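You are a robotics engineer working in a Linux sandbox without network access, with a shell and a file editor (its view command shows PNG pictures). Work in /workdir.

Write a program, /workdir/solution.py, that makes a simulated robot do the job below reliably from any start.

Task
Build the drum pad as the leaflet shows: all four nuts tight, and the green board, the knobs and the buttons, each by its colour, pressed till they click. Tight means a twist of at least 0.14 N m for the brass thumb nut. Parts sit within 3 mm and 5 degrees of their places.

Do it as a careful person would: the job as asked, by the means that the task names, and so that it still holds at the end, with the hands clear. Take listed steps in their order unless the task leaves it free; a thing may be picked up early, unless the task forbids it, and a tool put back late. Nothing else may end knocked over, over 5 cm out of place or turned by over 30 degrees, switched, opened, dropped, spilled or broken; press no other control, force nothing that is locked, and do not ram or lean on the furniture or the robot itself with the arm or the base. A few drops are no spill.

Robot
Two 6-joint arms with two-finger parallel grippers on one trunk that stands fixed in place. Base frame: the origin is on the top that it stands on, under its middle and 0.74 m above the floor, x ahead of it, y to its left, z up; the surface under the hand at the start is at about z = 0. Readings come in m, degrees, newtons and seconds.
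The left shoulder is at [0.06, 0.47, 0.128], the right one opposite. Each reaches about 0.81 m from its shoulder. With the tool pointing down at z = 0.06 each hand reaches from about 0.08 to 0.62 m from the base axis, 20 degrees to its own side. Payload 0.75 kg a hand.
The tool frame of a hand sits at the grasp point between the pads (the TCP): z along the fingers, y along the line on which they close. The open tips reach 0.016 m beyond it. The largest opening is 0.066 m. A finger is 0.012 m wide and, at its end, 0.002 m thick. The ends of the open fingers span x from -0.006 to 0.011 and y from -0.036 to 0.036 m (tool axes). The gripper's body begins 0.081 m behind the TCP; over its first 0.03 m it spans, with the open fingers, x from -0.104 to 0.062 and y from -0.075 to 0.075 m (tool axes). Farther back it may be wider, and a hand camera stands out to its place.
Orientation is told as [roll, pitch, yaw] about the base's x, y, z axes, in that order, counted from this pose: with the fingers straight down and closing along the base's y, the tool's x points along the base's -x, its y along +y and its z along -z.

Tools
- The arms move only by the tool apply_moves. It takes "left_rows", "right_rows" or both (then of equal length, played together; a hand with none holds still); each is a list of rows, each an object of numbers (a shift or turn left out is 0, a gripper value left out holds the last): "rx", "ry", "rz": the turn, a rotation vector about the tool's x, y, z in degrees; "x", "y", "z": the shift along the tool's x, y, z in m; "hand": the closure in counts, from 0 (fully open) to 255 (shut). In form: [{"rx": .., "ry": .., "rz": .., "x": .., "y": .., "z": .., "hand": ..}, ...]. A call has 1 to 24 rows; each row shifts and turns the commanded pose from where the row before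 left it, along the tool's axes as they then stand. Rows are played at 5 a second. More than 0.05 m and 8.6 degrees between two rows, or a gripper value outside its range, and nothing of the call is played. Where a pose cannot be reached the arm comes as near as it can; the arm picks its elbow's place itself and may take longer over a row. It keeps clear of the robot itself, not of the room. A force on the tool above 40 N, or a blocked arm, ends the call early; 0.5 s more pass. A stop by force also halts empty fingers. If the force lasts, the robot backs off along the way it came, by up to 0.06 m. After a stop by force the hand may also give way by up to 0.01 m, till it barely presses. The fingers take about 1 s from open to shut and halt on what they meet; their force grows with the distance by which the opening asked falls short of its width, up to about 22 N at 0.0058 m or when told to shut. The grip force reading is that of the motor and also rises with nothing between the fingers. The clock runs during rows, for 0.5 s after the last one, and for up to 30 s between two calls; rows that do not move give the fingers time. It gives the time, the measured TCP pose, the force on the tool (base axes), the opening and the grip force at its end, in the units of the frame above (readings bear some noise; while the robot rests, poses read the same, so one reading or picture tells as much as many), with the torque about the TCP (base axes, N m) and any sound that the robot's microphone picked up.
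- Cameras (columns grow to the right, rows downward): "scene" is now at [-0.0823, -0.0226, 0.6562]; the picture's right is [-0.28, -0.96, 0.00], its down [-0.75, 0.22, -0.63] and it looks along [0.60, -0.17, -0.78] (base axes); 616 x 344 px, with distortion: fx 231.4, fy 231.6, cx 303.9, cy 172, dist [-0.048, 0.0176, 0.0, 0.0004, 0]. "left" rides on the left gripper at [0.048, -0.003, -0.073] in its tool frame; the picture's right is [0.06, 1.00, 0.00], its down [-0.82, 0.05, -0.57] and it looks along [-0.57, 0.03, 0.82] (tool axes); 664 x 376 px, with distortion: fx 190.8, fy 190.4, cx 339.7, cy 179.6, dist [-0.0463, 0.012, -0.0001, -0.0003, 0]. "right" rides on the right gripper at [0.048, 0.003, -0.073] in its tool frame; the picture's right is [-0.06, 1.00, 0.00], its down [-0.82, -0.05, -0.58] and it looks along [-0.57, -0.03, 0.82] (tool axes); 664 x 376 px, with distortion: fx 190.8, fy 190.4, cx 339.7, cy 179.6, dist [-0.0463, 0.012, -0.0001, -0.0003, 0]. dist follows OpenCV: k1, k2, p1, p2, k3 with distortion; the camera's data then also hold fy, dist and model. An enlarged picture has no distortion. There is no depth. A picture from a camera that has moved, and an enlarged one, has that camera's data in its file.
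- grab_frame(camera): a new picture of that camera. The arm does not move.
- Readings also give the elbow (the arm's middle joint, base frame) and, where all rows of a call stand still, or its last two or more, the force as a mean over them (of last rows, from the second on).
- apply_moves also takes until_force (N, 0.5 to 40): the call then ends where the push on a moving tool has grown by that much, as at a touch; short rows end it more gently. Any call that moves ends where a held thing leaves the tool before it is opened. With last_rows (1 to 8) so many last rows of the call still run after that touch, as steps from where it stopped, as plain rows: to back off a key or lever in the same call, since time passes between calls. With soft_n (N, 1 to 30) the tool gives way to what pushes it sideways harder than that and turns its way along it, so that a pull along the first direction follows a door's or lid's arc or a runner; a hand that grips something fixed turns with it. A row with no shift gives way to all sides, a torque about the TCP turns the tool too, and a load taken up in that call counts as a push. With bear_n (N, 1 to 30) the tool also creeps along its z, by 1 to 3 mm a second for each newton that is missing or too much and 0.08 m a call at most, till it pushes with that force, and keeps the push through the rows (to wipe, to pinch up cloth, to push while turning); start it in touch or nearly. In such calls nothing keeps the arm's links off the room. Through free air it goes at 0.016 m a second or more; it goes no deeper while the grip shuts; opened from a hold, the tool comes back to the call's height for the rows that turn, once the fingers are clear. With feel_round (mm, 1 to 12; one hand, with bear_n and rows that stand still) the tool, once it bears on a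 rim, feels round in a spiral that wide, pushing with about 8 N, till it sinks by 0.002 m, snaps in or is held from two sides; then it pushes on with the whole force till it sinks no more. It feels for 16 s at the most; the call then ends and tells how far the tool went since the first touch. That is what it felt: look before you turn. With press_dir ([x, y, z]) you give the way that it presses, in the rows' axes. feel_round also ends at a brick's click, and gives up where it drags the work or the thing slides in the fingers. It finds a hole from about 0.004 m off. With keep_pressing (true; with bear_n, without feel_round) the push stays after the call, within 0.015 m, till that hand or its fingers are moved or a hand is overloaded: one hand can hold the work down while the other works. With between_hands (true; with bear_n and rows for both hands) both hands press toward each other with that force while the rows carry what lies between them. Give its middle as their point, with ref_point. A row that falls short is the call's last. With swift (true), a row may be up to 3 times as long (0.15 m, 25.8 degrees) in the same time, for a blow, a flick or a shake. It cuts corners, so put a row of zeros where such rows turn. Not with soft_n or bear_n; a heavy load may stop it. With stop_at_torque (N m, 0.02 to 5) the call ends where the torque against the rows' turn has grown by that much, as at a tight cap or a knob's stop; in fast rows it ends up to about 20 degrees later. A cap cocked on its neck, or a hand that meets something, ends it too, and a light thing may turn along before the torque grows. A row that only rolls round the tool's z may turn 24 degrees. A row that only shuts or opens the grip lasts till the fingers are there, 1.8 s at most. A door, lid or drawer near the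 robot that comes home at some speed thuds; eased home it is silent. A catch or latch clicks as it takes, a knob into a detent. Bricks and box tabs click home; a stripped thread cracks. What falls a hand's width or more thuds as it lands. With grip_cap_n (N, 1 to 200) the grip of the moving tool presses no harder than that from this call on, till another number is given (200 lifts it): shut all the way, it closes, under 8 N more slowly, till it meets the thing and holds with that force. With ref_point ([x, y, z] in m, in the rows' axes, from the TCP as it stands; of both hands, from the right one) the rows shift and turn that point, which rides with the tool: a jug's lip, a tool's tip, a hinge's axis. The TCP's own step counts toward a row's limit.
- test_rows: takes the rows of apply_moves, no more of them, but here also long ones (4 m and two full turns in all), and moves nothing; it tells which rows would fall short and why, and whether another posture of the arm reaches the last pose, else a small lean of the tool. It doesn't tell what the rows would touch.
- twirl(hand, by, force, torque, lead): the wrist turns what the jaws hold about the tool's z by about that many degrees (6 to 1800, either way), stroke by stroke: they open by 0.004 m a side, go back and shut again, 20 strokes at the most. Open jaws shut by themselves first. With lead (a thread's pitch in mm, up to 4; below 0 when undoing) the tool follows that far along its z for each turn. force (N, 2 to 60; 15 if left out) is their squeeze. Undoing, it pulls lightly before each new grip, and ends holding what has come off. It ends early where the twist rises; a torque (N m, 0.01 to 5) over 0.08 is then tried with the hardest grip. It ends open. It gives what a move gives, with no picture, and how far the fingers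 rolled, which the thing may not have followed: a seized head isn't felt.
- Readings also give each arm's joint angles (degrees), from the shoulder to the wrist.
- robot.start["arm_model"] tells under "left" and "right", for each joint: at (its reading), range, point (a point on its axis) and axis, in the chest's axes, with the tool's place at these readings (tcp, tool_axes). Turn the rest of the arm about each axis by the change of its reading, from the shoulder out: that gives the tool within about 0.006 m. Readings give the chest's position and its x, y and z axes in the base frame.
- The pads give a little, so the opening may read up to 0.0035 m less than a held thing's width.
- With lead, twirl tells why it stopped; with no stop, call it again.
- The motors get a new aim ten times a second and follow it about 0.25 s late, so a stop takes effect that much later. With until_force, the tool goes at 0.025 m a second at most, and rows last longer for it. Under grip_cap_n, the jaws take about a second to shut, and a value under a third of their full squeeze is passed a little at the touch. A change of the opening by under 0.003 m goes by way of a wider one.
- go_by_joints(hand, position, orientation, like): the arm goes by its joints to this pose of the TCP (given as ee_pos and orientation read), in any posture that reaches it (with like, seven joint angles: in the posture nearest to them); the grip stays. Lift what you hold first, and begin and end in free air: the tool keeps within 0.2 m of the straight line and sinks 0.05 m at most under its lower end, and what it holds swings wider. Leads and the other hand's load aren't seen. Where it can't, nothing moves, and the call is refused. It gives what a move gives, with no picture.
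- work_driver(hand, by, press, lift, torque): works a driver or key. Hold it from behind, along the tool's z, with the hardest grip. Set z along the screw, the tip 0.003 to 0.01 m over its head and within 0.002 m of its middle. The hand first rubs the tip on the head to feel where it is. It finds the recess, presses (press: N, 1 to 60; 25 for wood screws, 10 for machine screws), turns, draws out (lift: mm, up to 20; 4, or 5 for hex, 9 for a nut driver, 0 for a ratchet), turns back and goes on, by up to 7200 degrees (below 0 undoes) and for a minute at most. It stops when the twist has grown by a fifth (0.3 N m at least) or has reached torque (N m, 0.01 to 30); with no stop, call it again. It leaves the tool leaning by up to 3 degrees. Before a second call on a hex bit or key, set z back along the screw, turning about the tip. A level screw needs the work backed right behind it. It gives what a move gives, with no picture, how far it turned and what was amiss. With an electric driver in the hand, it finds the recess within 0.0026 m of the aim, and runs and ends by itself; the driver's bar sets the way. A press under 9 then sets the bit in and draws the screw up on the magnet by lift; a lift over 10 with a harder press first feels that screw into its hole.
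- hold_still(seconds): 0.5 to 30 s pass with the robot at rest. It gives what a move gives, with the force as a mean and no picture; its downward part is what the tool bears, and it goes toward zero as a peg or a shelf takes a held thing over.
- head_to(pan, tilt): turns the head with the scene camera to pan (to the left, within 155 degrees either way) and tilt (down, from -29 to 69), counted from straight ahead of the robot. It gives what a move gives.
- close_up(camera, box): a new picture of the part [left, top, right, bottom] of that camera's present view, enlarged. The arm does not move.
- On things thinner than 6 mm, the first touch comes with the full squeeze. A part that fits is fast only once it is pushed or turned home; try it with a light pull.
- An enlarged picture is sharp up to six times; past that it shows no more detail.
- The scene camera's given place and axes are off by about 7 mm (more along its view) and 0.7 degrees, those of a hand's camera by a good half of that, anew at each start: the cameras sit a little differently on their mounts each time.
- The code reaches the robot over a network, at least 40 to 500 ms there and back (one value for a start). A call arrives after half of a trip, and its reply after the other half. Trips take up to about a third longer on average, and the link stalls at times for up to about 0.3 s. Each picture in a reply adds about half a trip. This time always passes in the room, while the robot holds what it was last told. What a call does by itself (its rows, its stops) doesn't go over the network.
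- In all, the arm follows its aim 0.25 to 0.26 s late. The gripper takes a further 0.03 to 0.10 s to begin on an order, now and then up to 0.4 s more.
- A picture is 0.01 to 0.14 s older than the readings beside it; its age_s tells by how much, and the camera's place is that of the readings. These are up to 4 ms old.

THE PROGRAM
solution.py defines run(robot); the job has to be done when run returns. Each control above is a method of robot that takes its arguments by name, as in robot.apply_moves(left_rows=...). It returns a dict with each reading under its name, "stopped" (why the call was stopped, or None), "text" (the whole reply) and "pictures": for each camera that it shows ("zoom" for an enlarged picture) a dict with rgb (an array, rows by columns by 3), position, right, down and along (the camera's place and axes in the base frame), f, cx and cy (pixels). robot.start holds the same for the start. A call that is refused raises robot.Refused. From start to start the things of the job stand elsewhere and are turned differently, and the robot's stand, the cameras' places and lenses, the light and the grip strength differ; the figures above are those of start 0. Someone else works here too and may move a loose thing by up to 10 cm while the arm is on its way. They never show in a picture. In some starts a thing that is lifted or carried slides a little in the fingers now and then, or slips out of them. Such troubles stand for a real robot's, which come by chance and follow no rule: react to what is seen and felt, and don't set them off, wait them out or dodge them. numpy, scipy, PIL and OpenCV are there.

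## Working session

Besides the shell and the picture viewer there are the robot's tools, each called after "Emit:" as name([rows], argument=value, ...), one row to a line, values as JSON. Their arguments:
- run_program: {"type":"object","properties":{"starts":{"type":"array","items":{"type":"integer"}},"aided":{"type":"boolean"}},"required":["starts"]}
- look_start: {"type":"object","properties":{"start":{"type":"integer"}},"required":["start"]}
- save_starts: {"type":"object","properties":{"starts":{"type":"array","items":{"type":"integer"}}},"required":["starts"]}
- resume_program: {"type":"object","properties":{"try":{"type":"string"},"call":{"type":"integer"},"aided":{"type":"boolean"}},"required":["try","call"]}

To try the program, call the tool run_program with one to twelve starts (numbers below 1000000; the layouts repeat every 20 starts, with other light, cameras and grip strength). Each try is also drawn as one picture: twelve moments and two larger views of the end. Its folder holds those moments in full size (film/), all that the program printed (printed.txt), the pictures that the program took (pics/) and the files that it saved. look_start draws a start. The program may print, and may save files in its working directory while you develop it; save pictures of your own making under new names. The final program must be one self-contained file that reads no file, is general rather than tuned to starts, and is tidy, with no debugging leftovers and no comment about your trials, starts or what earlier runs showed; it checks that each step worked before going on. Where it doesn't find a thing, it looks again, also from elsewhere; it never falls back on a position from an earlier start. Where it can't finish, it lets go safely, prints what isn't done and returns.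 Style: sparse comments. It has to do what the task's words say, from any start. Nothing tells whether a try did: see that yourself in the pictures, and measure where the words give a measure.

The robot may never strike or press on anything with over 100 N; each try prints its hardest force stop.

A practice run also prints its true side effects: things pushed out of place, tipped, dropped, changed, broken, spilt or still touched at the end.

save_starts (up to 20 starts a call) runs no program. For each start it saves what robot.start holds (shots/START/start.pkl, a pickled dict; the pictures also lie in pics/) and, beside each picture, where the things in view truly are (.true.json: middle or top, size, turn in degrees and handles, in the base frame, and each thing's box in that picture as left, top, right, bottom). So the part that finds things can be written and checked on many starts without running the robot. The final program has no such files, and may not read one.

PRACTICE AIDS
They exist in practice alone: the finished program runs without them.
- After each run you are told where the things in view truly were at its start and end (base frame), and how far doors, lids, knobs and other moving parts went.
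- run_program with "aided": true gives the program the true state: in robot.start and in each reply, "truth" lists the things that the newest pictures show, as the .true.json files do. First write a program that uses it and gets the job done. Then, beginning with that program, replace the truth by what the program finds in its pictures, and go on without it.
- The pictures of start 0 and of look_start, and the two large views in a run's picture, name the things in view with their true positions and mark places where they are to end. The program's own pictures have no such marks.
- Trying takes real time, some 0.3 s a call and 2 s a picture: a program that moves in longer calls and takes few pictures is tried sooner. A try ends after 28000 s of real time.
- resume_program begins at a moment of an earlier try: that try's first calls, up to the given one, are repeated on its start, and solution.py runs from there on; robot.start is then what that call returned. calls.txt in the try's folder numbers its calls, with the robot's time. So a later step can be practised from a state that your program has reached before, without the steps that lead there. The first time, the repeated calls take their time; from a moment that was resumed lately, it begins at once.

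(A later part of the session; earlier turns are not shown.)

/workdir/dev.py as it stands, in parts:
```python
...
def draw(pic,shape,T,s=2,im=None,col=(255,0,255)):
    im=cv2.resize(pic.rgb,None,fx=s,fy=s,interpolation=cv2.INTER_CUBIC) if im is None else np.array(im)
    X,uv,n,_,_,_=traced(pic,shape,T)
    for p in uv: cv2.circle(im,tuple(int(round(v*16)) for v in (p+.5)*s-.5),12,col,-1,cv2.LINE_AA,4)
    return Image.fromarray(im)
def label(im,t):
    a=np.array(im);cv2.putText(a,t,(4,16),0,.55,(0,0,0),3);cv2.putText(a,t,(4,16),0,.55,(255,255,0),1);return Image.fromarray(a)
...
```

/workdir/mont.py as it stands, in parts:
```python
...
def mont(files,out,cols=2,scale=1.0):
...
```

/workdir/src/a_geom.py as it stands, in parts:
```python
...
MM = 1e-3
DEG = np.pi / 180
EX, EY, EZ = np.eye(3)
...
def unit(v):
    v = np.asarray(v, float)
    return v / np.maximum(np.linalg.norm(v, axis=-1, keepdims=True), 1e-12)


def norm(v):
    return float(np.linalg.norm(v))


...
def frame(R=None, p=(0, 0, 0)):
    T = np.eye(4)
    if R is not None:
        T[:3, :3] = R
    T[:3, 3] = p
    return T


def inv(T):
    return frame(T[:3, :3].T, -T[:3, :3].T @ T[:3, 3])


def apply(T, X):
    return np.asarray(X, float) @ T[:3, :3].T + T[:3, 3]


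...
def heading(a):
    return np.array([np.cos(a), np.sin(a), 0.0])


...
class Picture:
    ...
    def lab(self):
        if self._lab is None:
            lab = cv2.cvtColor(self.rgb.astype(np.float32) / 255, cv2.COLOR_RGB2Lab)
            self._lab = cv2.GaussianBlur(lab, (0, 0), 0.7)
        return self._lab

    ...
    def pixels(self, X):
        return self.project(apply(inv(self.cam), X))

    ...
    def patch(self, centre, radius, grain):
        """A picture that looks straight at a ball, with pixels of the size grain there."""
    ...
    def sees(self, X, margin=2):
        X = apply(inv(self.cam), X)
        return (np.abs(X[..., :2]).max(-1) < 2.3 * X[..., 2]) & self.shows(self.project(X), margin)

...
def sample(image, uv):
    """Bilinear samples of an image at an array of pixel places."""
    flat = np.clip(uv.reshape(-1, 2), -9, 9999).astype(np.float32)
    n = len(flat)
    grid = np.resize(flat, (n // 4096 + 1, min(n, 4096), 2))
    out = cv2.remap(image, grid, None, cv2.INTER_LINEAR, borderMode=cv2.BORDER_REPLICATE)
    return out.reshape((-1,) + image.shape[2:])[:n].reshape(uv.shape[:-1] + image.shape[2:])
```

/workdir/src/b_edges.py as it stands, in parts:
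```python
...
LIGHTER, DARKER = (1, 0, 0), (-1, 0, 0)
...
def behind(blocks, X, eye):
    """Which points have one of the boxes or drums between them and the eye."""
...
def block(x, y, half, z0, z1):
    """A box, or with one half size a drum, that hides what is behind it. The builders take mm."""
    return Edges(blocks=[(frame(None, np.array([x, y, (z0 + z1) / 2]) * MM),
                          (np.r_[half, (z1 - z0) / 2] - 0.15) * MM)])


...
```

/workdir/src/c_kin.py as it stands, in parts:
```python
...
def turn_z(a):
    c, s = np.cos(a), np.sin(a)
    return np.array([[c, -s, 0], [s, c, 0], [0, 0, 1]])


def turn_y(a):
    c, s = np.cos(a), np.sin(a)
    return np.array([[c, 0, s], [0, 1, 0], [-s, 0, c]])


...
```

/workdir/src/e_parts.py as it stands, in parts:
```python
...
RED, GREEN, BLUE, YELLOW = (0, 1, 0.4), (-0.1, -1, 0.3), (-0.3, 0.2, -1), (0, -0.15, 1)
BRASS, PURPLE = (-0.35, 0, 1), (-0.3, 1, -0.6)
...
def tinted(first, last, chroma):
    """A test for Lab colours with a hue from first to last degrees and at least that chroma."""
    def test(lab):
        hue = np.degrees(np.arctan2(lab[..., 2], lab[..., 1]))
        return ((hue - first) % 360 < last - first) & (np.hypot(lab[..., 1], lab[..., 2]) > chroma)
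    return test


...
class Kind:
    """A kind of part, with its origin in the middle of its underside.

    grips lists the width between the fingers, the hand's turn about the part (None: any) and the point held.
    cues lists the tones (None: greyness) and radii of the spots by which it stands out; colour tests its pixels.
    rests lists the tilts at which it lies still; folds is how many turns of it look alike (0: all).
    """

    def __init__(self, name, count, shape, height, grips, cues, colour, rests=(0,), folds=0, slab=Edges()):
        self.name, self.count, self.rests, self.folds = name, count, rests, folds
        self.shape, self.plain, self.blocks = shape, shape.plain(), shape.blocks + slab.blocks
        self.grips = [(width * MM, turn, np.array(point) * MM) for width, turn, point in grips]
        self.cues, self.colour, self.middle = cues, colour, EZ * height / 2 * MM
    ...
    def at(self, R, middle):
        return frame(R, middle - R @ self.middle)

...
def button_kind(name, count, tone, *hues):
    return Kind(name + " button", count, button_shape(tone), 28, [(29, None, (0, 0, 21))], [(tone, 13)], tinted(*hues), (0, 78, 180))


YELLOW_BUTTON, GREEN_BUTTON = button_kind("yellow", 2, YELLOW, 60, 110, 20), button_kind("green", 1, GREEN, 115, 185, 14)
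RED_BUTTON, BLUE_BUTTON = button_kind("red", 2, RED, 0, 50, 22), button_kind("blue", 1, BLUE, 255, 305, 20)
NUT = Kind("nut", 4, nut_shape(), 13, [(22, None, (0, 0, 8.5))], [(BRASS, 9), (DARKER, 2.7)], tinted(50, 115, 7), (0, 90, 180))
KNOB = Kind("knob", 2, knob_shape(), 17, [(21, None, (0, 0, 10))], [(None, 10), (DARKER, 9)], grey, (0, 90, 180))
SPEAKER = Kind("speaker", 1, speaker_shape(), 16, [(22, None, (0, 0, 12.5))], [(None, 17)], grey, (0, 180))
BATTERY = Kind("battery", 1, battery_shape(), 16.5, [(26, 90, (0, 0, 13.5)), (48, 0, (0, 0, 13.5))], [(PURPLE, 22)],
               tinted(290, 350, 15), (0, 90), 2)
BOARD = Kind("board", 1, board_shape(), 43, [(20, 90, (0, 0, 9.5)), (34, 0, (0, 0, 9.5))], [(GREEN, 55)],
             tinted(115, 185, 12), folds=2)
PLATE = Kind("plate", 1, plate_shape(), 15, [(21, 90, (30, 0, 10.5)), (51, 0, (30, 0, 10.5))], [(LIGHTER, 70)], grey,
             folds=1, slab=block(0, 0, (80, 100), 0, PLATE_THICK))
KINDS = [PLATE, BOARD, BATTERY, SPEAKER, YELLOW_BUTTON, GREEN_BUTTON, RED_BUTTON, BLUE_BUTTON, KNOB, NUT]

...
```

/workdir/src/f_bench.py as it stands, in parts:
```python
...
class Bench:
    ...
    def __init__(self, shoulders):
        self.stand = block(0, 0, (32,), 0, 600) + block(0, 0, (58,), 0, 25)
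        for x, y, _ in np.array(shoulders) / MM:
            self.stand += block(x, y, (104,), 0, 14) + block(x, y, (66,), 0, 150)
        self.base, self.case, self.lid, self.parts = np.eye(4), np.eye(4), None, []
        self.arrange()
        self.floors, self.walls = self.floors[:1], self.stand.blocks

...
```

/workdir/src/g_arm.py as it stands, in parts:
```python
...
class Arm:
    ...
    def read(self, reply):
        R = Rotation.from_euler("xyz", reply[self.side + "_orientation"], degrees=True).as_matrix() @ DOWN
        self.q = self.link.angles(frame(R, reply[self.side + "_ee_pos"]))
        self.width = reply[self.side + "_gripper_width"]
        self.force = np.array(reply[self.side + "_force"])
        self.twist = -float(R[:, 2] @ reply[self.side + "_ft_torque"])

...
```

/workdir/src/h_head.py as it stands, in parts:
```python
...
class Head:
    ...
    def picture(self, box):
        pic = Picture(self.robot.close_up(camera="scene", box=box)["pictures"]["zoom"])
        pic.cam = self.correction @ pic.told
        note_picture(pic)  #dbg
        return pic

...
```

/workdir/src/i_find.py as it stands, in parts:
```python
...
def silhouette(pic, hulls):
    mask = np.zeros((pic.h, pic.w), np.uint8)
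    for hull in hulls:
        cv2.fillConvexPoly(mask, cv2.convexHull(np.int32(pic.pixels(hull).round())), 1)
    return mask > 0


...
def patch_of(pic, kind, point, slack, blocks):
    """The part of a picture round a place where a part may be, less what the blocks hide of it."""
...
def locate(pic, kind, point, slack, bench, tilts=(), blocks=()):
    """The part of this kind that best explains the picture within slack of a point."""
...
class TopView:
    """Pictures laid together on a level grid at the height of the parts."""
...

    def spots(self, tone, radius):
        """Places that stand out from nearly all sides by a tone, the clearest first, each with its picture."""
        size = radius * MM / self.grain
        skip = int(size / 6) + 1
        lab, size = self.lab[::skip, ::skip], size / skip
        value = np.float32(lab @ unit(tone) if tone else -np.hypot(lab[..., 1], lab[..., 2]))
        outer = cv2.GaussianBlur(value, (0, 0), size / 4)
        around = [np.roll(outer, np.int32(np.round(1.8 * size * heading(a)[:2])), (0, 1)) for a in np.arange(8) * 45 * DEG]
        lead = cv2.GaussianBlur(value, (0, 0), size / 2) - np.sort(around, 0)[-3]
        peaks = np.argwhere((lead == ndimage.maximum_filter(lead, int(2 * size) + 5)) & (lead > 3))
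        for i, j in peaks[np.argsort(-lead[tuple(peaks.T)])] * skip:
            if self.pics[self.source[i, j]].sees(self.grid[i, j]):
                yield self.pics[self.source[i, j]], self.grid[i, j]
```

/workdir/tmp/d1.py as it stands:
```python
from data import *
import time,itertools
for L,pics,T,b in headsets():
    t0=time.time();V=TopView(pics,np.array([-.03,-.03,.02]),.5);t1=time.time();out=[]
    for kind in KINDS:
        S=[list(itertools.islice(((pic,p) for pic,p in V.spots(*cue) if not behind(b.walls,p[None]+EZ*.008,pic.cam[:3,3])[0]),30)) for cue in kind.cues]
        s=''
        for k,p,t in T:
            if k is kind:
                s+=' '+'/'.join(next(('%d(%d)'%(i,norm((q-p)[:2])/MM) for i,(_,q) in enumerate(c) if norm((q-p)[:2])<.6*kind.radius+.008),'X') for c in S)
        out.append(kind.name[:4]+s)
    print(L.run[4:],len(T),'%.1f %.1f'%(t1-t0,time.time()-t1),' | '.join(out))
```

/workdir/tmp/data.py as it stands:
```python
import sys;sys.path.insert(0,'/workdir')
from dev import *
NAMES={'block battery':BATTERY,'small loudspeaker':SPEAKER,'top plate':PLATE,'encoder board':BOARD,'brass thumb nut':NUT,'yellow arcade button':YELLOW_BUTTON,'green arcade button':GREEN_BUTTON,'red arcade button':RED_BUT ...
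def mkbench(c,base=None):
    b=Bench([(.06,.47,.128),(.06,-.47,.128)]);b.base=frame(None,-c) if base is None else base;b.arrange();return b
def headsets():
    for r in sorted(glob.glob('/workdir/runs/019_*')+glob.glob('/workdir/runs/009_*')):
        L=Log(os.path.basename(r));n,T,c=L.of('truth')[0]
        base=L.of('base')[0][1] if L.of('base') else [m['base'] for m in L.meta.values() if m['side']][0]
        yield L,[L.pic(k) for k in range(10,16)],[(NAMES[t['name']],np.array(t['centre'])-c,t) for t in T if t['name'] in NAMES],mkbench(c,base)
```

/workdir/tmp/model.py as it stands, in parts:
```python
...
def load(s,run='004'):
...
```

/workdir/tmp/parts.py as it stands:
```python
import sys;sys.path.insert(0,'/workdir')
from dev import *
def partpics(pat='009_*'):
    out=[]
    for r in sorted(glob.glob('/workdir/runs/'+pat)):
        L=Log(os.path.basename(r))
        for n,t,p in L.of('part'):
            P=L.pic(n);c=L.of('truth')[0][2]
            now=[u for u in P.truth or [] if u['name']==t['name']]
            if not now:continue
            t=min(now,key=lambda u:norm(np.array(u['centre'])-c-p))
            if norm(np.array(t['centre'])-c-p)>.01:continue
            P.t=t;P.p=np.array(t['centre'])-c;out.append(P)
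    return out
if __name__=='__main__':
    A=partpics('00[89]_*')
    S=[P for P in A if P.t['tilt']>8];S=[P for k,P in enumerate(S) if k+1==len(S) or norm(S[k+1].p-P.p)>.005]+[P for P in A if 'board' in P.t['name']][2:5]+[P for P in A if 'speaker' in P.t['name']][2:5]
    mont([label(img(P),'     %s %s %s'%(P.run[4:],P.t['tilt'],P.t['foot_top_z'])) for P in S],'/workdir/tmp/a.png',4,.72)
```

View /workdir/tmp/a.png

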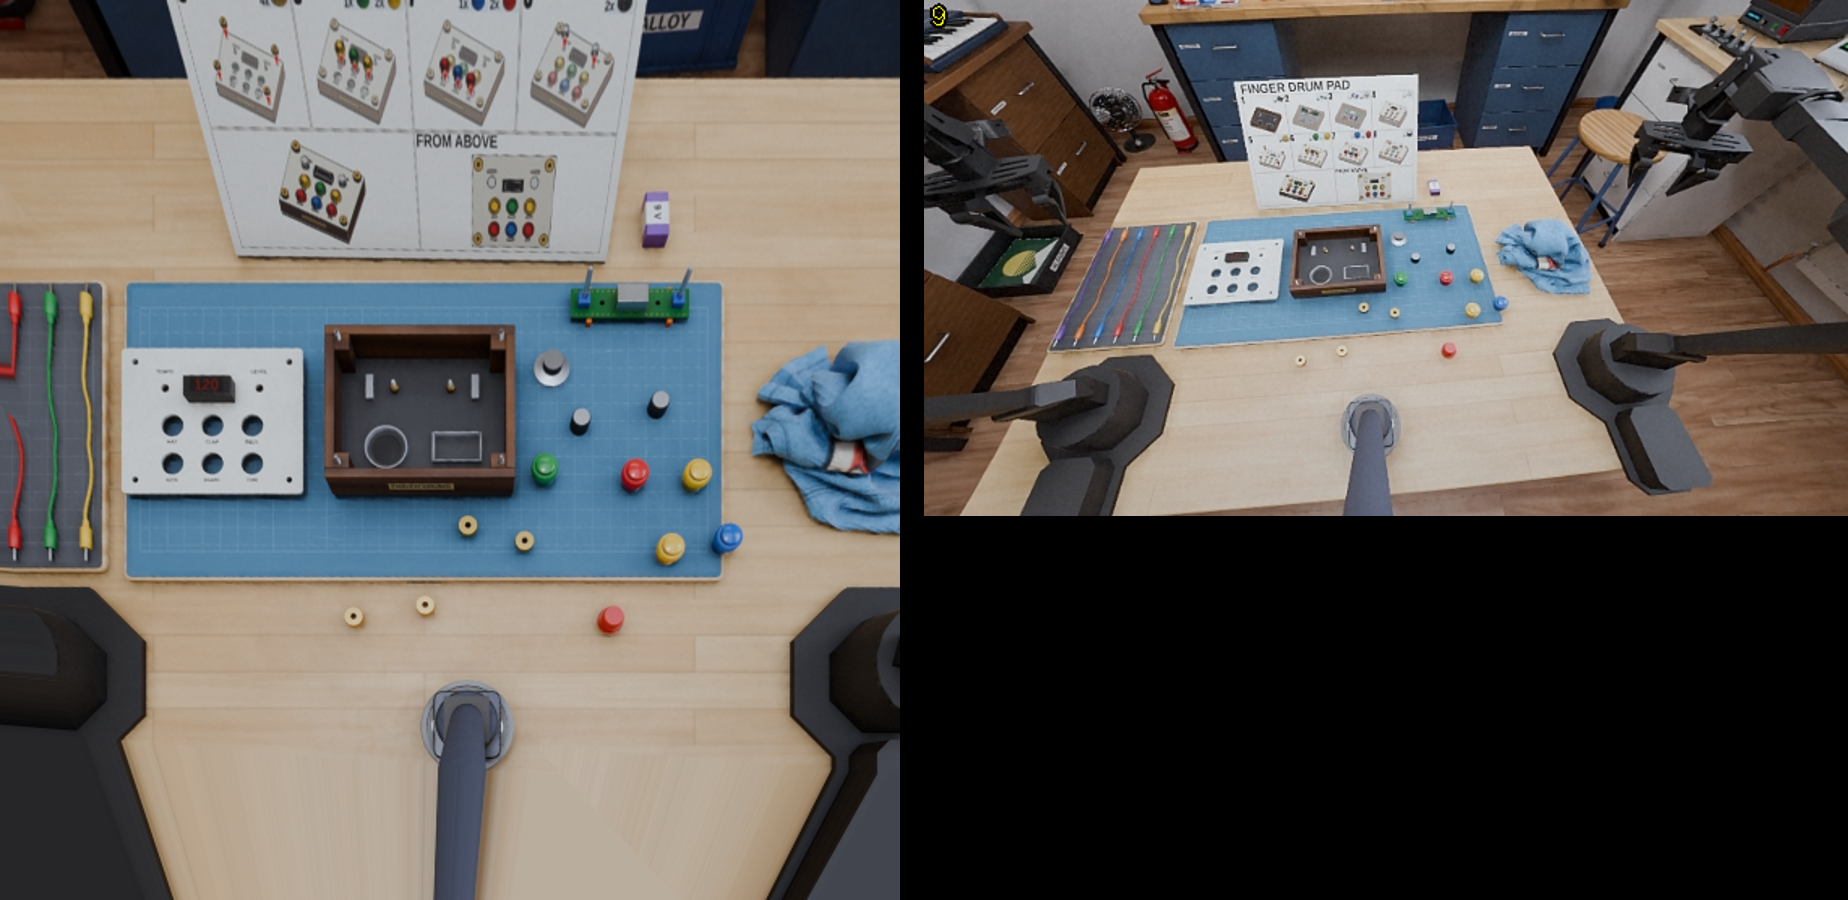

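```bash
cd /workdir; python3 - <<'E'
s=open('src/f_bench.py').read()
s=s.replace("block(0, 0, (32,), 0, 600) +","block(0, 0, (30,), 0, 500).at(frame(turn_y(-11 * DEG))) +")
open('src/f_bench.py','w').write(s)
E
cd tmp; cat > d2.py <<'E'
from data import *
R={k.name:[] for k in KINDS};R['mat']=[];R['wood']=[]
def st(lab):
    c=np.hypot(lab[:,1],lab[:,2]);h=np.degrees(np.arctan2(lab[:,2],lab[:,1]))%360;top=c>np.median(c)
    return [np.percentile(lab[:,0],20),np.percentile(lab[:,0],80),np.percentile(c,30),np.percentile(c,70),np.median(h[top])]
for L,pics,T,b in headsets():
    for k,p,t in T:
        if t['tilt']>5:continue
        P=max(pics,key=lambda P:np.minimum(P.pixels(p),[P.w,P.h]-P.pixels(p)).min())
        pose=k.at(turn_z((t['yaw']+90)*DEG),p)
        R[k.name].append(st(P.lab[silhouette(P,[apply(pose,h) for h in k.hulls])]))
    g=np.dstack([*np.mgrid[-20:20,-20:20],np.zeros((40,40))]).reshape(-1,3)*MM
    R['mat'].append(st(sample(pics[3].lab,pics[3].pixels(g+[-.13,.25,.01]))));R['wood'].append(st(sample(pics[5].lab,pics[5].pixels(g+[-.22,.25,.0]))))
for k,v in R.items():print('%-14s'%k,np.percentile(v,[0,50,100],axis=0).T.round().astype(int).tolist())
from parts import partpics
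print('hand');R={k.name:[] for k in KINDS}
for P in partpics('00[89]_*'):
    k=NAMES[P.t['name']]
    pose=k.at(turn_z((P.t['yaw']+90)*DEG),P.p);R[k.name].append(st(P.lab[silhouette(P,[apply(pose,h) for h in k.hulls])&~P.hidden]))
for k,v in R.items():
    if v:print('%-14s'%k,len(v),np.percentile(v,[0,50,100],axis=0).T.round().astype(int).tolist())
E
python3 d2.py
```

```text
plate          [[65, 75, 84], [78, 85, 91], [0, 2, 6], [1, 3, 6], [28, 82, 292]]
board          [[26, 31, 39], [45, 54, 66], [15, 18, 21], [33, 38, 43], [141, 147, 150]]
battery        [[28, 35, 58], [79, 86, 92], [2, 5, 8], [17, 35, 41], [300, 305, 314]]
speaker        [[14, 51, 66], [58, 76, 89], [1, 3, 5], [2, 5, 20], [39, 66, 302]]
yellow button  [[42, 57, 74], [71, 80, 87], [14, 24, 33], [23, 42, 52], [76, 83, 89]]
green button   [[23, 34, 43], [57, 66, 74], [27, 30, 35], [37, 42, 46], [142, 146, 151]]
red button     [[21, 37, 55], [49, 62, 70], [30, 40, 51], [42, 58, 66], [29, 33, 36]]
blue button    [[28, 31, 50], [51, 62, 71], [18, 26, 31], [31, 39, 42], [270, 274, 277]]
knob           [[5, 8, 13], [60, 73, 82], [1, 3, 7], [3, 6, 10], [62, 260, 272]]
nut            [[28, 58, 78], [39, 76, 92], [8, 19, 44], [14, 25, 51], [68, 77, 88]]
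mat            [[53, 60, 67], [54, 61, 68], [14, 20, 23], [14, 20, 24], [233, 251, 260]]
wood           [[67, 74, 82], [69, 75, 83], [11, 18, 22], [12, 19, 23], [62, 69, 75]]
hand
board          9 [[16, 27, 45], [33, 48, 67], [12, 15, 19], [25, 33, 37], [138, 148, 150]]
battery        9 [[22, 39, 47], [75, 80, 89], [1, 4, 16], [26, 48, 55], [306, 310, 321]]
speaker        10 [[34, 50, 66], [59, 76, 85], [1, 2, 13], [2, 4, 15], [27, 65, 314]]
yellow button  17 [[45, 59, 67], [61, 72, 78], [27, 50, 59], [47, 60, 67], [74, 82, 87]]
green button   9 [[26, 35, 43], [40, 57, 64], [34, 39, 45], [42, 49, 52], [141, 145, 146]]
red button     16 [[29, 37, 45], [43, 51, 58], [50, 60, 76], [70, 74, 87], [36, 38, 41]]
blue button    9 [[24, 36, 45], [38, 48, 55], [22, 37, 43], [31, 42, 48], [268, 275, 277]]
knob           19 [[4, 9, 17], [44, 72, 81], [1, 2, 5], [4, 6, 13], [52, 262, 285]]
nut            37 [[20, 35, 61], [33, 55, 77], [26, 40, 56], [32, 49, 60], [68, 75, 83]]
```

```bash
cd /workdir; python3 - <<'E'
s=open('src/e_parts.py').read()
s=s.replace('YELLOW, 60, 110, 20)','YELLOW, 62, 110, 11)').replace('BLUE, 255, 305, 20)','BLUE, 262, 293, 15)').replace('tinted(290, 350, 15)','tinted(288, 350, 10)').replace('tinted(50, 115, 7)','tinted(50, 115, 5)')
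s=s.replace("KINDS = [PLATE, BOARD, BATTERY, SPEAKER, YELLOW_BUTTON, GREEN_BUTTON, RED_BUTTON, BLUE_BUTTON, KNOB, NUT]","KINDS = [PLATE, BOARD, GREEN_BUTTON, RED_BUTTON, BLUE_BUTTON, BATTERY, SPEAKER, YELLOW_BUTTON, KNOB, NUT]")
s=s.replace("(None: greyness)","(None: its colour)").replace("[(PURPLE, 22)]","[(None, 30)]").replace("[(GREEN, 55)]","[(None, 70)]").replace("[(LIGHTER, 70)]","[(None, 80), (DARKER, 20)]").replace("[(tone, 13)]","[(None, 13), (tone, 13)]")
open('src/e_parts.py','w').write(s)
s=open('src/i_find.py').read()
a=s.index('    def spots(')
s=s[:a]+'''    def spots(self, kind, tone, radius):
        """Places of a kind's colour that stand out from nearly all sides, the clearest first, each with its picture."""
        size = radius * MM / self.grain
        skip = int(size / 6) + 1
        lab, size = self.lab[::skip, ::skip], size / skip
        like = np.float32(kind.colour(lab))
        value = np.float32(lab @ unit(tone)) if tone else 20 * like
        outer = cv2.GaussianBlur(value, (0, 0), size / 4)
        around = [np.roll(outer, np.int32(np.round(1.8 * size * heading(a)[:2])), (0, 1)) for a in np.arange(8) * 45 * DEG]
        lead = cv2.GaussianBlur(value, (0, 0), size / 2) - np.sort(around, 0)[-3:].mean(0)
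        lead *= cv2.GaussianBlur(like, (0, 0), size / 2 + 1) > 0.18
        peaks = np.argwhere((lead == ndimage.maximum_filter(lead, int(2 * size) + 5)) & (lead > 2.5))
        for i, j in peaks[np.argsort(-lead[tuple(peaks.T)])] * skip:
            if self.pics[self.source[i, j]].sees(self.grid[i, j]):
                yield self.pics[self.source[i, j]], self.grid[i, j]
'''
open('src/i_find.py','w').write(s)
E
cd tmp; sed -i 's/V.spots(\*cue)/V.spots(kind,*cue)/' d1.py; python3 d1.py
```

```text
start12 16 0.3 0.3 plat 1(19)/0(41) | boar X | gree 0(5)/0(5) | red  0(5)/0(5) 1(3)/1(7) | blue 0(1)/0(2) | batt 0(13) | spea 0(7) | yell X/3(8) 0(4)/0(2) | knob 0(2)/7(12) 1(1)/6(12) | nut 5(7)/3(1) 11(5)/2(3) 1(2)/0(0) 0(1)/1(1)
start16 16 0.2 0.3 plat 1(19)/0(40) | boar X | gree 0(6)/0(6) | red  0(6)/0(6) 1(1)/1(4) | blue 0(1)/0(3) | batt 0(12) | spea 2(2) | yell X/3(7) 0(5)/0(5) | knob 0(2)/7(12) 1(1)/6(11) | nut 4(1)/0(1) 9(8)/1(2) 2(7)/19(8) 1(6)/4(6)
start18 16 0.2 0.4 plat 1(19)/0(41) | boar X | gree 0(4)/0(4) | red  0(6)/0(4) 1(4)/1(8) | blue 0(1)/0(1) | batt 0(10) | spea 4(3) | yell X/1(10) 0(5)/0(4) | knob 0(2)/7(11) 1(1)/6(11) | nut 13(15)/3(1) X/1(3) 10(14)/2(3) 3(9)/0(0)
start5 16 0.2 0.4 plat 1(19)/0(41) | boar X | gree 0(5)/0(3) | red  1(3)/0(3) 0(4)/1(3) | blue 0(2)/0(2) | batt 0(11) | spea 0(6) | yell 25(10)/2(8) 1(3)/0(3) | knob 0(1)/7(12) 1(1)/6(11) | nut X/2(1) 0(2)/1(0) 22(13)/3(2) X/0(3)
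start6 16 0.2 0.4 plat 1(19)/0(40) | boar X | gree 0(3)/0(3) | red  1(6)/0(6) 0(1)/1(3) | blue 0(2)/0(2) | batt 0(13) | spea 0(9) | yell X/2(8) 0(5)/0(4) | knob 0(2)/7(11) 2(2)/6(11) | nut 0(2)/1(1) 5(7)/19(6) X/7(3) 16(14)/3(2)
start9 16 0.2 0.3 plat 1(19)/0(41) | boar X | gree 0(6)/0(2) | red  1(5)/0(3) 0(1)/2(6) | blue 0(1)/0(2) | batt 1(10) | spea 7(7) | yell 20(17)/2(7) 0(5)/0(0) | knob 0(1)/7(10) 1(1)/6(11) | nut X/1(3) X/0(1) 1(9)/3(6) X/2(3)
start40 16 0.2 0.3 plat 1(26)/0(44) | boar X | gree 0(5)/1(4) | red  1(5)/0(4) 0(2)/1(5) | blue 0(3)/0(2) | batt 0(10) | spea 0(7) | yell 0(2)/0(3) X/3(4) | knob 0(2)/7(11) 1(1)/6(11) | nut 4(4)/0(1) 1(9)/3(7) 6(6)/2(4) 0(1)/1(1)
start41 16 0.2 0.4 plat 1(19)/0(41) | boar X | gree 0(5)/0(1) | red  1(5)/0(4) 0(1)/1(4) | blue 0(1)/1(5) | batt 1(16) | spea 0(2) | yell 1(1)/1(1) 0(5)/0(0) | knob 1(1)/7(11) 0(1)/6(11) | nut 0(1)/1(1) 14(14)/5(3) 1(1)/0(0) 9(13)/7(4)
start42 16 0.2 0.4 plat 1(19)/0(40) | boar X | gree 0(5)/0(5) | red  1(5)/0(5) 0(3)/1(8) | blue 0(3)/0(4) | batt 0(20) | spea 0(5) | yell 0(2)/1(2) 1(5)/0(4) | knob 0(2)/7(12) 1(2)/6(11) | nut 9(13)/3(1) X/2(2) 0(0)/0(1) 1(1)/1(0)
start43 16 0.2 0.3 plat 1(26)/0(41) | boar 0(4) | gree 0(4)/0(4) | red  0(5)/0(5) 1(5)/1(3) | blue 0(5)/0(0) | batt X | spea 0(7) | yell 0(2)/0(2) 1(5)/1(4) | knob 1(1)/7(11) 2(1)/6(11) | nut 8(14)/2(3) 0(1)/0(0) 13(14)/1(3) 4(14)/3(2)
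start44 16 0.2 0.4 plat 1(10)/0(41) | boar X | gree 0(4)/0(4) | red  0(5)/0(5) 1(1)/1(2) | blue 0(0)/0(0) | batt 0(14) | spea 0(3) | yell 0(2)/1(2) 1(5)/0(4) | knob 0(1)/7(11) 1(0)/6(11) | nut 0(1)/3(0) 5(1)/2(1) X/5(2) 4(8)/4(2)
start47 16 0.2 0.3 plat 1(10)/0(41) | boar X | gree 0(3)/0(3) | red  1(6)/1(2) 0(3)/0(2) | blue 0(3)/1(5) | batt X | spea 1(6) | yell 0(4)/0(3) 5(5)/3(3) | knob 2(0)/6(12) 0(2)/7(12) | nut 0(2)/6(1) 15(5)/5(0) 4(0)/0(0) 1(0)/1(0)
start48 16 0.2 0.4 plat 1(26)/0(41) | boar X | gree 0(3)/0(3) | red  1(4)/0(4) 0(1)/1(5) | blue 0(2)/1(2) | batt 2(13) | spea 1(3) | yell 0(3)/1(0) 1(5)/0(0) | knob 0(1)/7(12) 1(0)/6(11) | nut 9(8)/3(3) 18(11)/2(2) 2(0)/0(0) 0(2)/1(0)
start50 16 0.2 0.3 plat 1(15)/0(41) | boar X | gree 0(5)/0(5) | red  1(5)/0(5) 0(2)/1(5) | blue 0(2)/0(2) | batt 0(14) | spea 9(8) | yell X/1(10) 0(2)/0(2) | knob 0(2)/7(11) 1(2)/6(11) | nut 4(7)/2(3) 8(7)/1(3) 7(7)/3(3) 2(7)/0(0)
start51 16 0.2 0.4 plat 2(28)/0(40) | boar X | gree 0(6)/0(3) | red  1(2)/0(2) 0(3)/1(2) | blue 0(6)/1(4) | batt 1(11) | spea 1(1) | yell X/1(6) 0(5)/0(4) | knob 0(0)/7(10) 2(0)/6(11) | nut X/1(1) X/8(1) 13(14)/6(2) 8(11)/5(3)
start53 16 0.2 0.4 plat 1(10)/0(41) | boar X | gree 0(3)/0(3) | red  1(5)/0(5) 0(1)/1(3) | blue 0(6)/0(1) | batt 0(10) | spea 0(6) | yell X/1(10) X/3(8) | knob 2(3)/7(11) 0(3)/6(11) | nut 6(6)/3(2) 2(0)/6(1) 1(5)/4(0) 0(2)/7(0)
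start55 16 0.2 0.3 plat 1(19)/0(41) | boar X | gree 0(4)/0(4) | red  1(6)/0(3) 0(2)/1(2) | blue 0(2)/0(5) | batt 0(10) | spea 0(5) | yell 0(5)/0(0) X/3(2) | knob 0(1)/7(11) 1(1)/6(11) | nut 0(2)/2(1) 15(13)/1(2) 1(2)/0(1) X/3(1)
start59 16 0.2 0.3 plat 1(4)/0(41) | boar X | gree 0(6)/0(3) | red  0(5)/0(5) 1(2)/1(2) | blue 0(1)/0(1) | batt 0(13) | spea X | yell X/2(11) 0(5)/0(2) | knob 0(2)/7(12) 1(1)/6(11) | nut X/2(2) 0(6)/3(6) 13(14)/1(3) X/0(2)
```

```bash
cd /workdir; sed -i 's/size \/ 2 + 1) > 0.18/size \/ 2 + 1) > 0.06/; s/else 20 \* like/else 50 * like/' src/i_find.py; sed -i 's/\[(None, 30)\]/[(None, 27)]/; s/\[(None, 70)\]/[(None, 55)]/' src/e_parts.py
cd tmp; cat > d3.py <<'E'
from data import *
import time,itertools
from multiprocessing import Pool
def one(i):
    L,pics,T,b=list(itertools.islice(headsets(),i,i+1))[0]
    V=TopView(pics,np.array([-.03,-.03,.02]),.5);out=[]
    for kind in KINDS:
        S=[list(itertools.islice(((pic,p) for pic,p in V.spots(kind,*cue) if not behind(b.walls,p[None]+EZ*.008,pic.cam[:3,3])[0]),kind.count+(1 if kind is PLATE else 5))) for cue in kind.cues]
        tried=[]
        for pic,p in sum(S,[]):
            if any(norm(p-q)<.4*kind.radius for q in tried):continue
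            tried.append(p);t0=time.time();P=locate(pic,kind,p,.45*kind.radius+.008,b);dt=time.time()-t0
            k,q,t=min(T,key=lambda t:norm(t[1]-P.middle));d=norm(q-P.middle)
            out.append(dict(run=L.run,kind=kind.name,true=k is kind and d<.014,other=k.name if d<k.radius else None,err=(P.middle-q)/MM,tilt=P.tilt/DEG,ttilt=t['tilt'],share=P.share,merit=P.merit,colour=P.colour,match=P.match,dt=dt,im=draw(P.patch,kind.shape,inv(P.patch.cam)@P.pose,2).resize((200,200))))
    return out
if __name__=='__main__':
    R=sum(Pool(2).map(one,range(18)),[]);pickle.dump(R,open('R.pkl','wb'))
    for k in KINDS:
        A=[r for r in R if r['kind']==k.name];print(k.name,'dt %.2f'%np.mean([r['dt'] for r in A]))
        for name,S in(('true',[r for r in A if r['true']]),('other',[r for r in A if not r['true'] and r['other']]),('false',[r for r in A if not r['true'] and not r['other']])):
            if S:print('   ',name,len(S),*['%s %s'%(f,np.percentile([r[f] for r in S],[0,10,50,90,100])) for f in('merit','match','colour')])
E
time python3 d3.py
```

```text
plate dt 1.54
    true 23 merit [0.89 0.93 0.94 0.95 0.95] match [0.36 0.41 0.74 0.78 0.79] colour [0.71 0.95 0.98 0.99 0.99]
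    other 1 merit [0.14 0.14 0.14 0.14 0.14] match [0.17 0.17 0.17 0.17 0.17] colour [0.2 0.2 0.2 0.2 0.2]
    false 36 merit [0.07 0.08 0.15 0.2  0.25] match [0.11 0.15 0.2  0.23 0.26] colour [0.05 0.09 0.53 0.7  0.77]
board dt 0.39
    true 17 merit [0.73 0.74 0.79 0.82 0.87] match [0.35 0.49 0.58 0.6  0.61] colour [0.48 0.56 0.58 0.6  0.61]
    other 14 merit [0.13 0.13 0.17 0.21 0.47] match [0.1  0.12 0.14 0.16 0.32] colour [0.13 0.15 0.19 0.2  0.5 ]
    false 37 merit [0.17 0.21 0.26 0.33 0.38] match [0.13 0.16 0.25 0.27 0.31] colour [0.   0.   0.14 0.17 0.2 ]
green button dt 0.22
    true 18 merit [0.54 0.56 0.61 0.63 0.64] match [0.58 0.61 0.64 0.66 0.68] colour [0.87 0.89 0.9  0.92 0.94]
    other 48 merit [0.17 0.2  0.24 0.27 0.29] match [0.22 0.25 0.29 0.32 0.33] colour [0.33 0.42 0.54 0.8  0.84]
    false 69 merit [0.1  0.13 0.17 0.22 0.29] match [0.13 0.2  0.24 0.27 0.34] colour [0.   0.02 0.23 0.33 0.63]
red button dt 0.18
    true 36 merit [0.42 0.48 0.57 0.6  0.62] match [0.58 0.62 0.68 0.7  0.71] colour [0.82 0.86 0.91 0.97 1.  ]
    other 16 merit [0.15 0.18 0.22 0.25 0.27] match [0.25 0.25 0.28 0.3  0.32] colour [0.   0.06 0.1  0.14 0.16]
    false 107 merit [0.11 0.15 0.21 0.27 0.42] match [0.13 0.19 0.24 0.37 0.4 ] colour [0.   0.   0.18 0.31 0.67]
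blue button dt 0.21
    true 22 merit [0.49 0.52 0.59 0.63 0.65] match [0.47 0.51 0.59 0.7  0.71] colour [0.78 0.82 0.93 0.99 0.99]
    other 55 merit [0.17 0.19 0.24 0.3  0.33] match [0.22 0.26 0.31 0.33 0.35] colour [0.   0.01 0.18 0.2  0.64]
    false 79 merit [0.09 0.16 0.21 0.26 0.3 ] match [0.13 0.17 0.2  0.29 0.37] colour [0.   0.03 0.27 0.45 0.59]
battery dt 0.27
    true 18 merit [0.6  0.73 0.78 0.81 0.82] match [0.41 0.54 0.63 0.66 0.67] colour [0.42 0.43 0.5  0.54 0.59]
    other 3 merit [0.21 0.21 0.23 0.24 0.25] match [0.28 0.28 0.29 0.29 0.29] colour [0.02 0.02 0.04 0.06 0.06]
    false 24 merit [0.15 0.17 0.27 0.41 0.5 ] match [0.16 0.17 0.22 0.29 0.32] colour [0.   0.01 0.1  0.28 0.35]
speaker dt 0.03
    true 15 merit [0.62 0.63 0.69 0.73 0.73] match [0.51 0.53 0.64 0.67 0.69] colour [0.64 0.68 0.99 1.   1.  ]
    other 64 merit [0.16 0.17 0.21 0.27 0.36] match [0.2  0.22 0.26 0.34 0.39] colour [0.35 0.39 0.46 0.64 0.73]
    false 27 merit [0.   0.   0.2  0.32 0.35] match [0.01 0.02 0.19 0.33 0.39] colour [0.07 0.11 0.64 0.74 0.8 ]
yellow button dt 0.18
    true 37 merit [0.32 0.48 0.58 0.63 0.64] match [0.34 0.49 0.61 0.66 0.67] colour [0.8  0.89 0.96 1.   1.  ]
    other 61 merit [0.12 0.21 0.27 0.51 0.58] match [0.16 0.22 0.37 0.64 0.71] colour [0.   0.   0.44 0.98 1.  ]
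    false 86 merit [0.   0.13 0.18 0.34 0.39] match [0.   0.17 0.23 0.3  0.35] colour [0.   0.08 0.31 0.67 1.  ]
knob dt 0.04
    true 54 merit [0.59 0.67 0.75 0.77 0.78] match [0.58 0.63 0.68 0.69 0.7 ] colour [0.87 0.91 0.97 1.   1.  ]
    other 127 merit [0.06 0.16 0.19 0.24 0.29] match [0.21 0.3  0.34 0.38 0.49] colour [0.07 0.61 0.89 1.   1.  ]
    false 71 merit [0.   0.01 0.1  0.19 0.24] match [0.01 0.06 0.17 0.27 0.35] colour [0.   0.07 0.35 0.63 0.99]
nut dt 0.12
    true 91 merit [0.35 0.45 0.56 0.65 0.69] match [0.42 0.47 0.61 0.74 0.75] colour [0.81 0.87 0.99 1.   1.  ]
    other 113 merit [0.13 0.16 0.28 0.39 0.41] match [0.17 0.21 0.33 0.43 0.53] colour [0.   0.   0.53 1.   1.  ]
    false 85 merit [0.   0.11 0.22 0.33 0.49] match [0.   0.16 0.26 0.32 0.4 ] colour [0.   0.   0.22 0.74 0.98]
real	2m47.029s
user	5m28.795s
sys	0m2.900s
```

```bash
cd /workdir/tmp; cat > d4.py <<'E'
from data import *
R=pickle.load(open('R.pkl','rb'));sc=lambda r:(r['merit']+r['match'])/2
A=sorted([r for r in R if r['true']],key=sc)[:18]+[r for r in R if r['true'] and abs(r['tilt']-r['ttilt'])>25][:18]
B=sorted([r for r in R if not r['true'] and r['colour']>.3],key=sc)[::-1][:54-len(A)]
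def lab(r):
    im=np.array(label(r['im'],'%s %s %d/%d'%(r['run'][9:],r['kind'][:4],r['tilt'],r['ttilt'] if r['true'] else -1)))
    cv2.putText(im,'%.2f %.2f c%.2f'%(r['merit'],r['match'],r['colour']),(4,194),0,.55,(0,255,0) if r['true'] else (255,0,0),2);return Image.fromarray(im)
mont([lab(r) for r in A+B],'a.png',9,1.)
E
python3 d4.py
```

```text
(no output)
```

View /workdir/tmp/a.png

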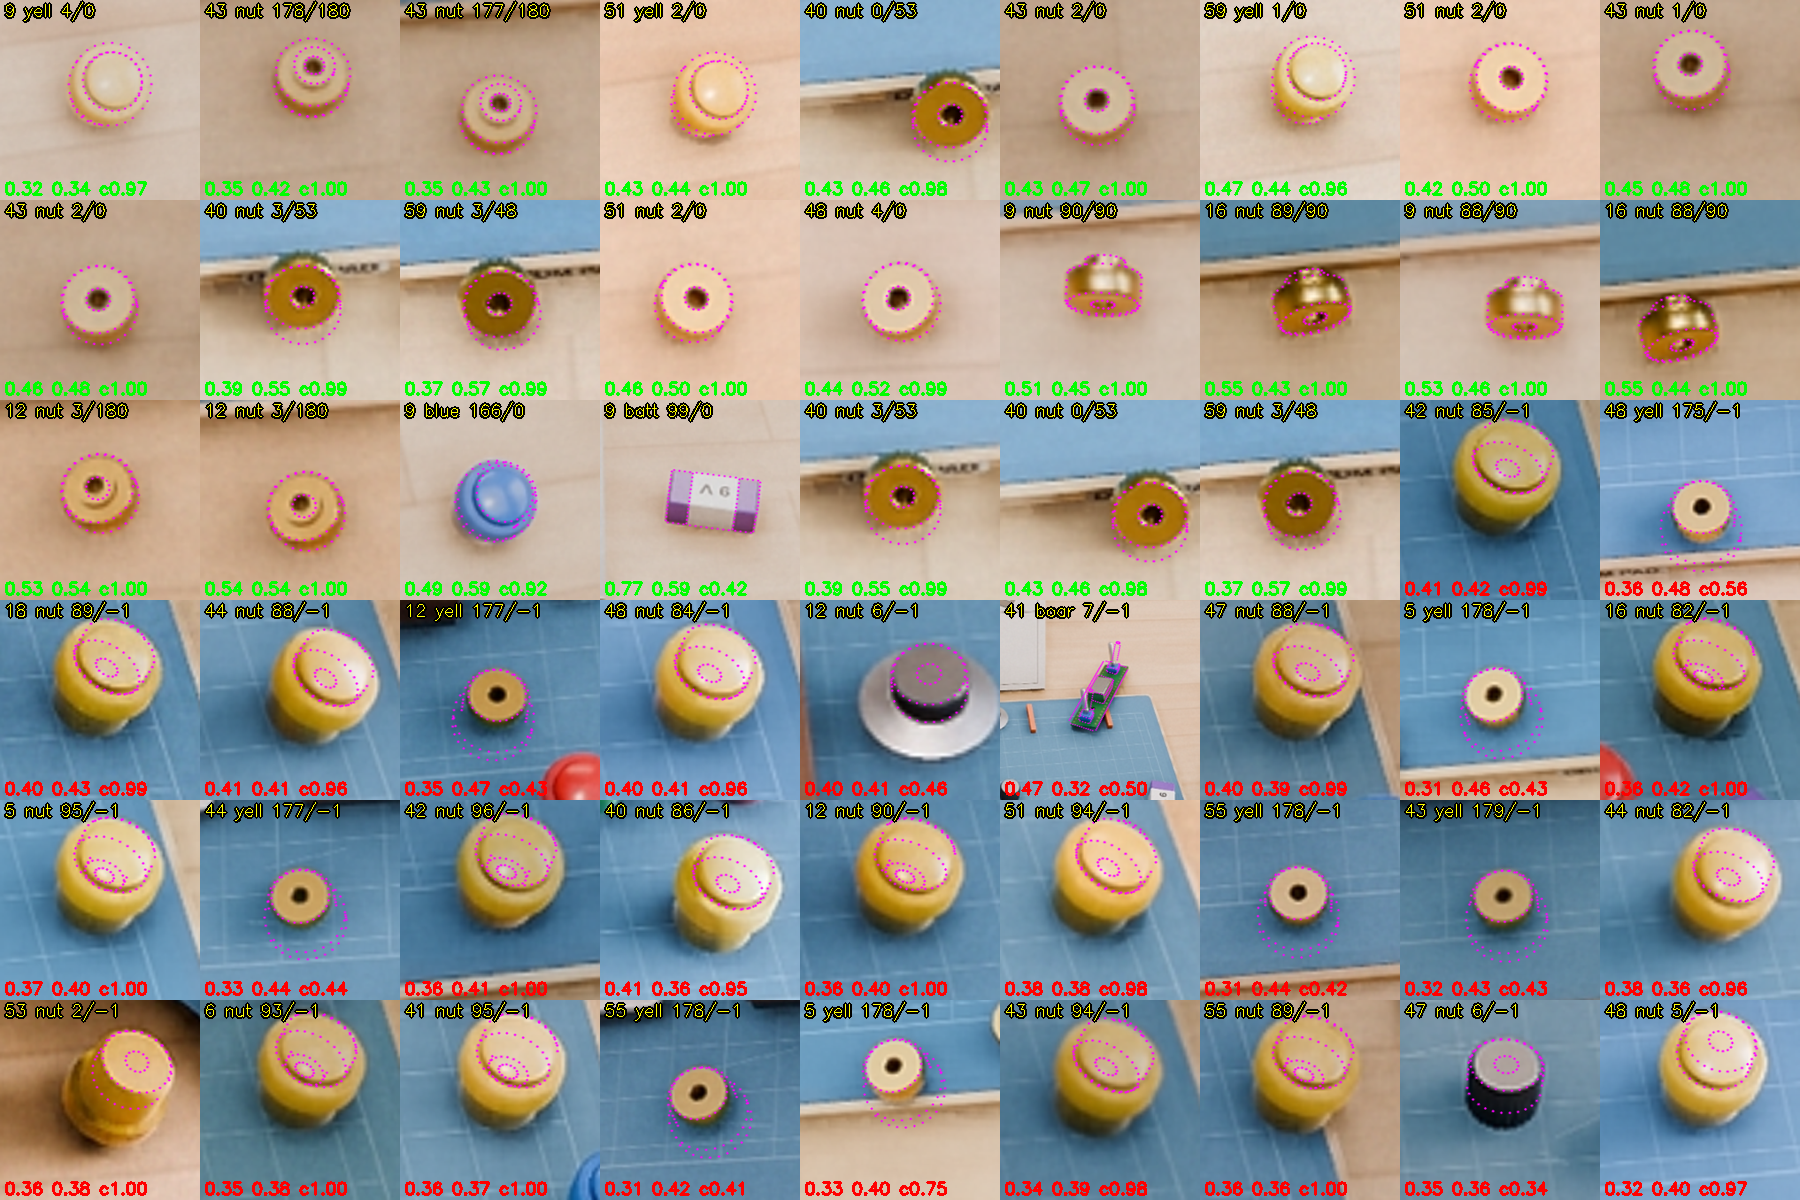

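```bash
cd /workdir/tmp; cat > d5.py <<'E'
from data import *
from parts import partpics
def st(patch):
    gx, gy = (cv2.Sobel(patch.lab, cv2.CV_32F, *d) / 8 for d in ((1, 0), (0, 1)));m=np.sqrt((gx*gx+gy*gy).sum(2))[~patch.hidden]
    return np.percentile(m,[25,50,85,95])
for name,it in(('head',[(max(pics,key=lambda P:np.minimum(P.pixels(p),[P.w,P.h]-P.pixels(p)).min()),k,p) for L,pics,T,b in headsets() for k,p,t in T]),('hand',[(P,NAMES[P.t['name']],P.p) for P in partpics('00[89]_*')])):
    for k in(NUT,YELLOW_BUTTON,BLUE_BUTTON,KNOB,BOARD):
        for wood in(0,1):
            S=[st(patch_of(P,k,p,.45*k.radius+.008,[])) for P,kk,p in it if kk is k and (abs(p[0])>.17 or abs(p[1])>.34)==wood]
            if S:print(name,k.name,wood,len(S),np.percentile(S,[0,50,100],axis=0).T.round(2).tolist())
E
python3 d5.py
```

```text
head nut 0 30 [[0.29, 0.41, 0.66], [0.49, 0.79, 1.28], [1.94, 3.11, 4.92], [6.83, 8.59, 10.41]]
head nut 1 42 [[0.22, 0.35, 0.58], [0.31, 0.52, 0.9], [0.94, 2.03, 5.53], [2.87, 5.07, 9.96]]
head yellow button 0 27 [[0.33, 0.45, 0.68], [0.5, 0.83, 1.18], [2.48, 3.87, 5.46], [7.06, 8.75, 11.4]]
head yellow button 1 9 [[0.28, 0.4, 0.81], [0.4, 0.54, 1.43], [1.18, 1.71, 3.4], [2.87, 4.45, 6.5]]
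head blue button 0 9 [[0.28, 0.45, 0.55], [0.46, 0.73, 0.92], [2.36, 3.15, 4.15], [4.21, 7.46, 8.37]]
head blue button 1 9 [[0.26, 0.4, 0.75], [0.37, 0.59, 1.66], [1.69, 2.73, 5.59], [6.1, 7.94, 9.34]]
head knob 0 36 [[0.24, 0.39, 0.57], [0.39, 0.58, 0.85], [1.13, 1.55, 2.91], [4.06, 5.53, 9.72]]
head board 0 16 [[0.27, 0.37, 0.48], [0.46, 0.61, 0.71], [2.41, 3.98, 5.62], [9.62, 11.18, 13.6]]
head board 1 2 [[0.29, 0.31, 0.33], [0.47, 0.49, 0.51], [2.09, 2.76, 3.44], [8.68, 9.29, 9.9]]
hand nut 0 13 [[0.28, 0.38, 0.44], [0.5, 0.68, 0.94], [2.7, 3.14, 5.21], [9.08, 10.94, 13.35]]
hand nut 1 24 [[0.26, 0.36, 0.42], [0.42, 0.59, 0.84], [1.4, 3.45, 5.03], [4.56, 8.29, 9.72]]
hand yellow button 0 9 [[0.34, 0.44, 0.6], [0.74, 0.86, 1.03], [2.71, 4.09, 5.37], [9.74, 10.95, 12.61]]
hand yellow button 1 8 [[0.3, 0.36, 0.65], [0.47, 0.63, 1.24], [1.26, 2.45, 5.46], [3.98, 6.65, 11.56]]
hand blue button 1 9 [[0.34, 0.39, 0.74], [0.5, 0.69, 1.28], [1.36, 3.88, 4.43], [5.44, 8.69, 10.75]]
hand knob 0 19 [[0.22, 0.32, 0.42], [0.4, 0.57, 0.75], [1.43, 1.67, 2.1], [3.87, 5.83, 8.53]]
hand board 0 9 [[0.31, 0.39, 0.86], [0.73, 0.86, 2.6], [5.44, 7.32, 12.22], [12.83, 14.56, 18.11]]
```

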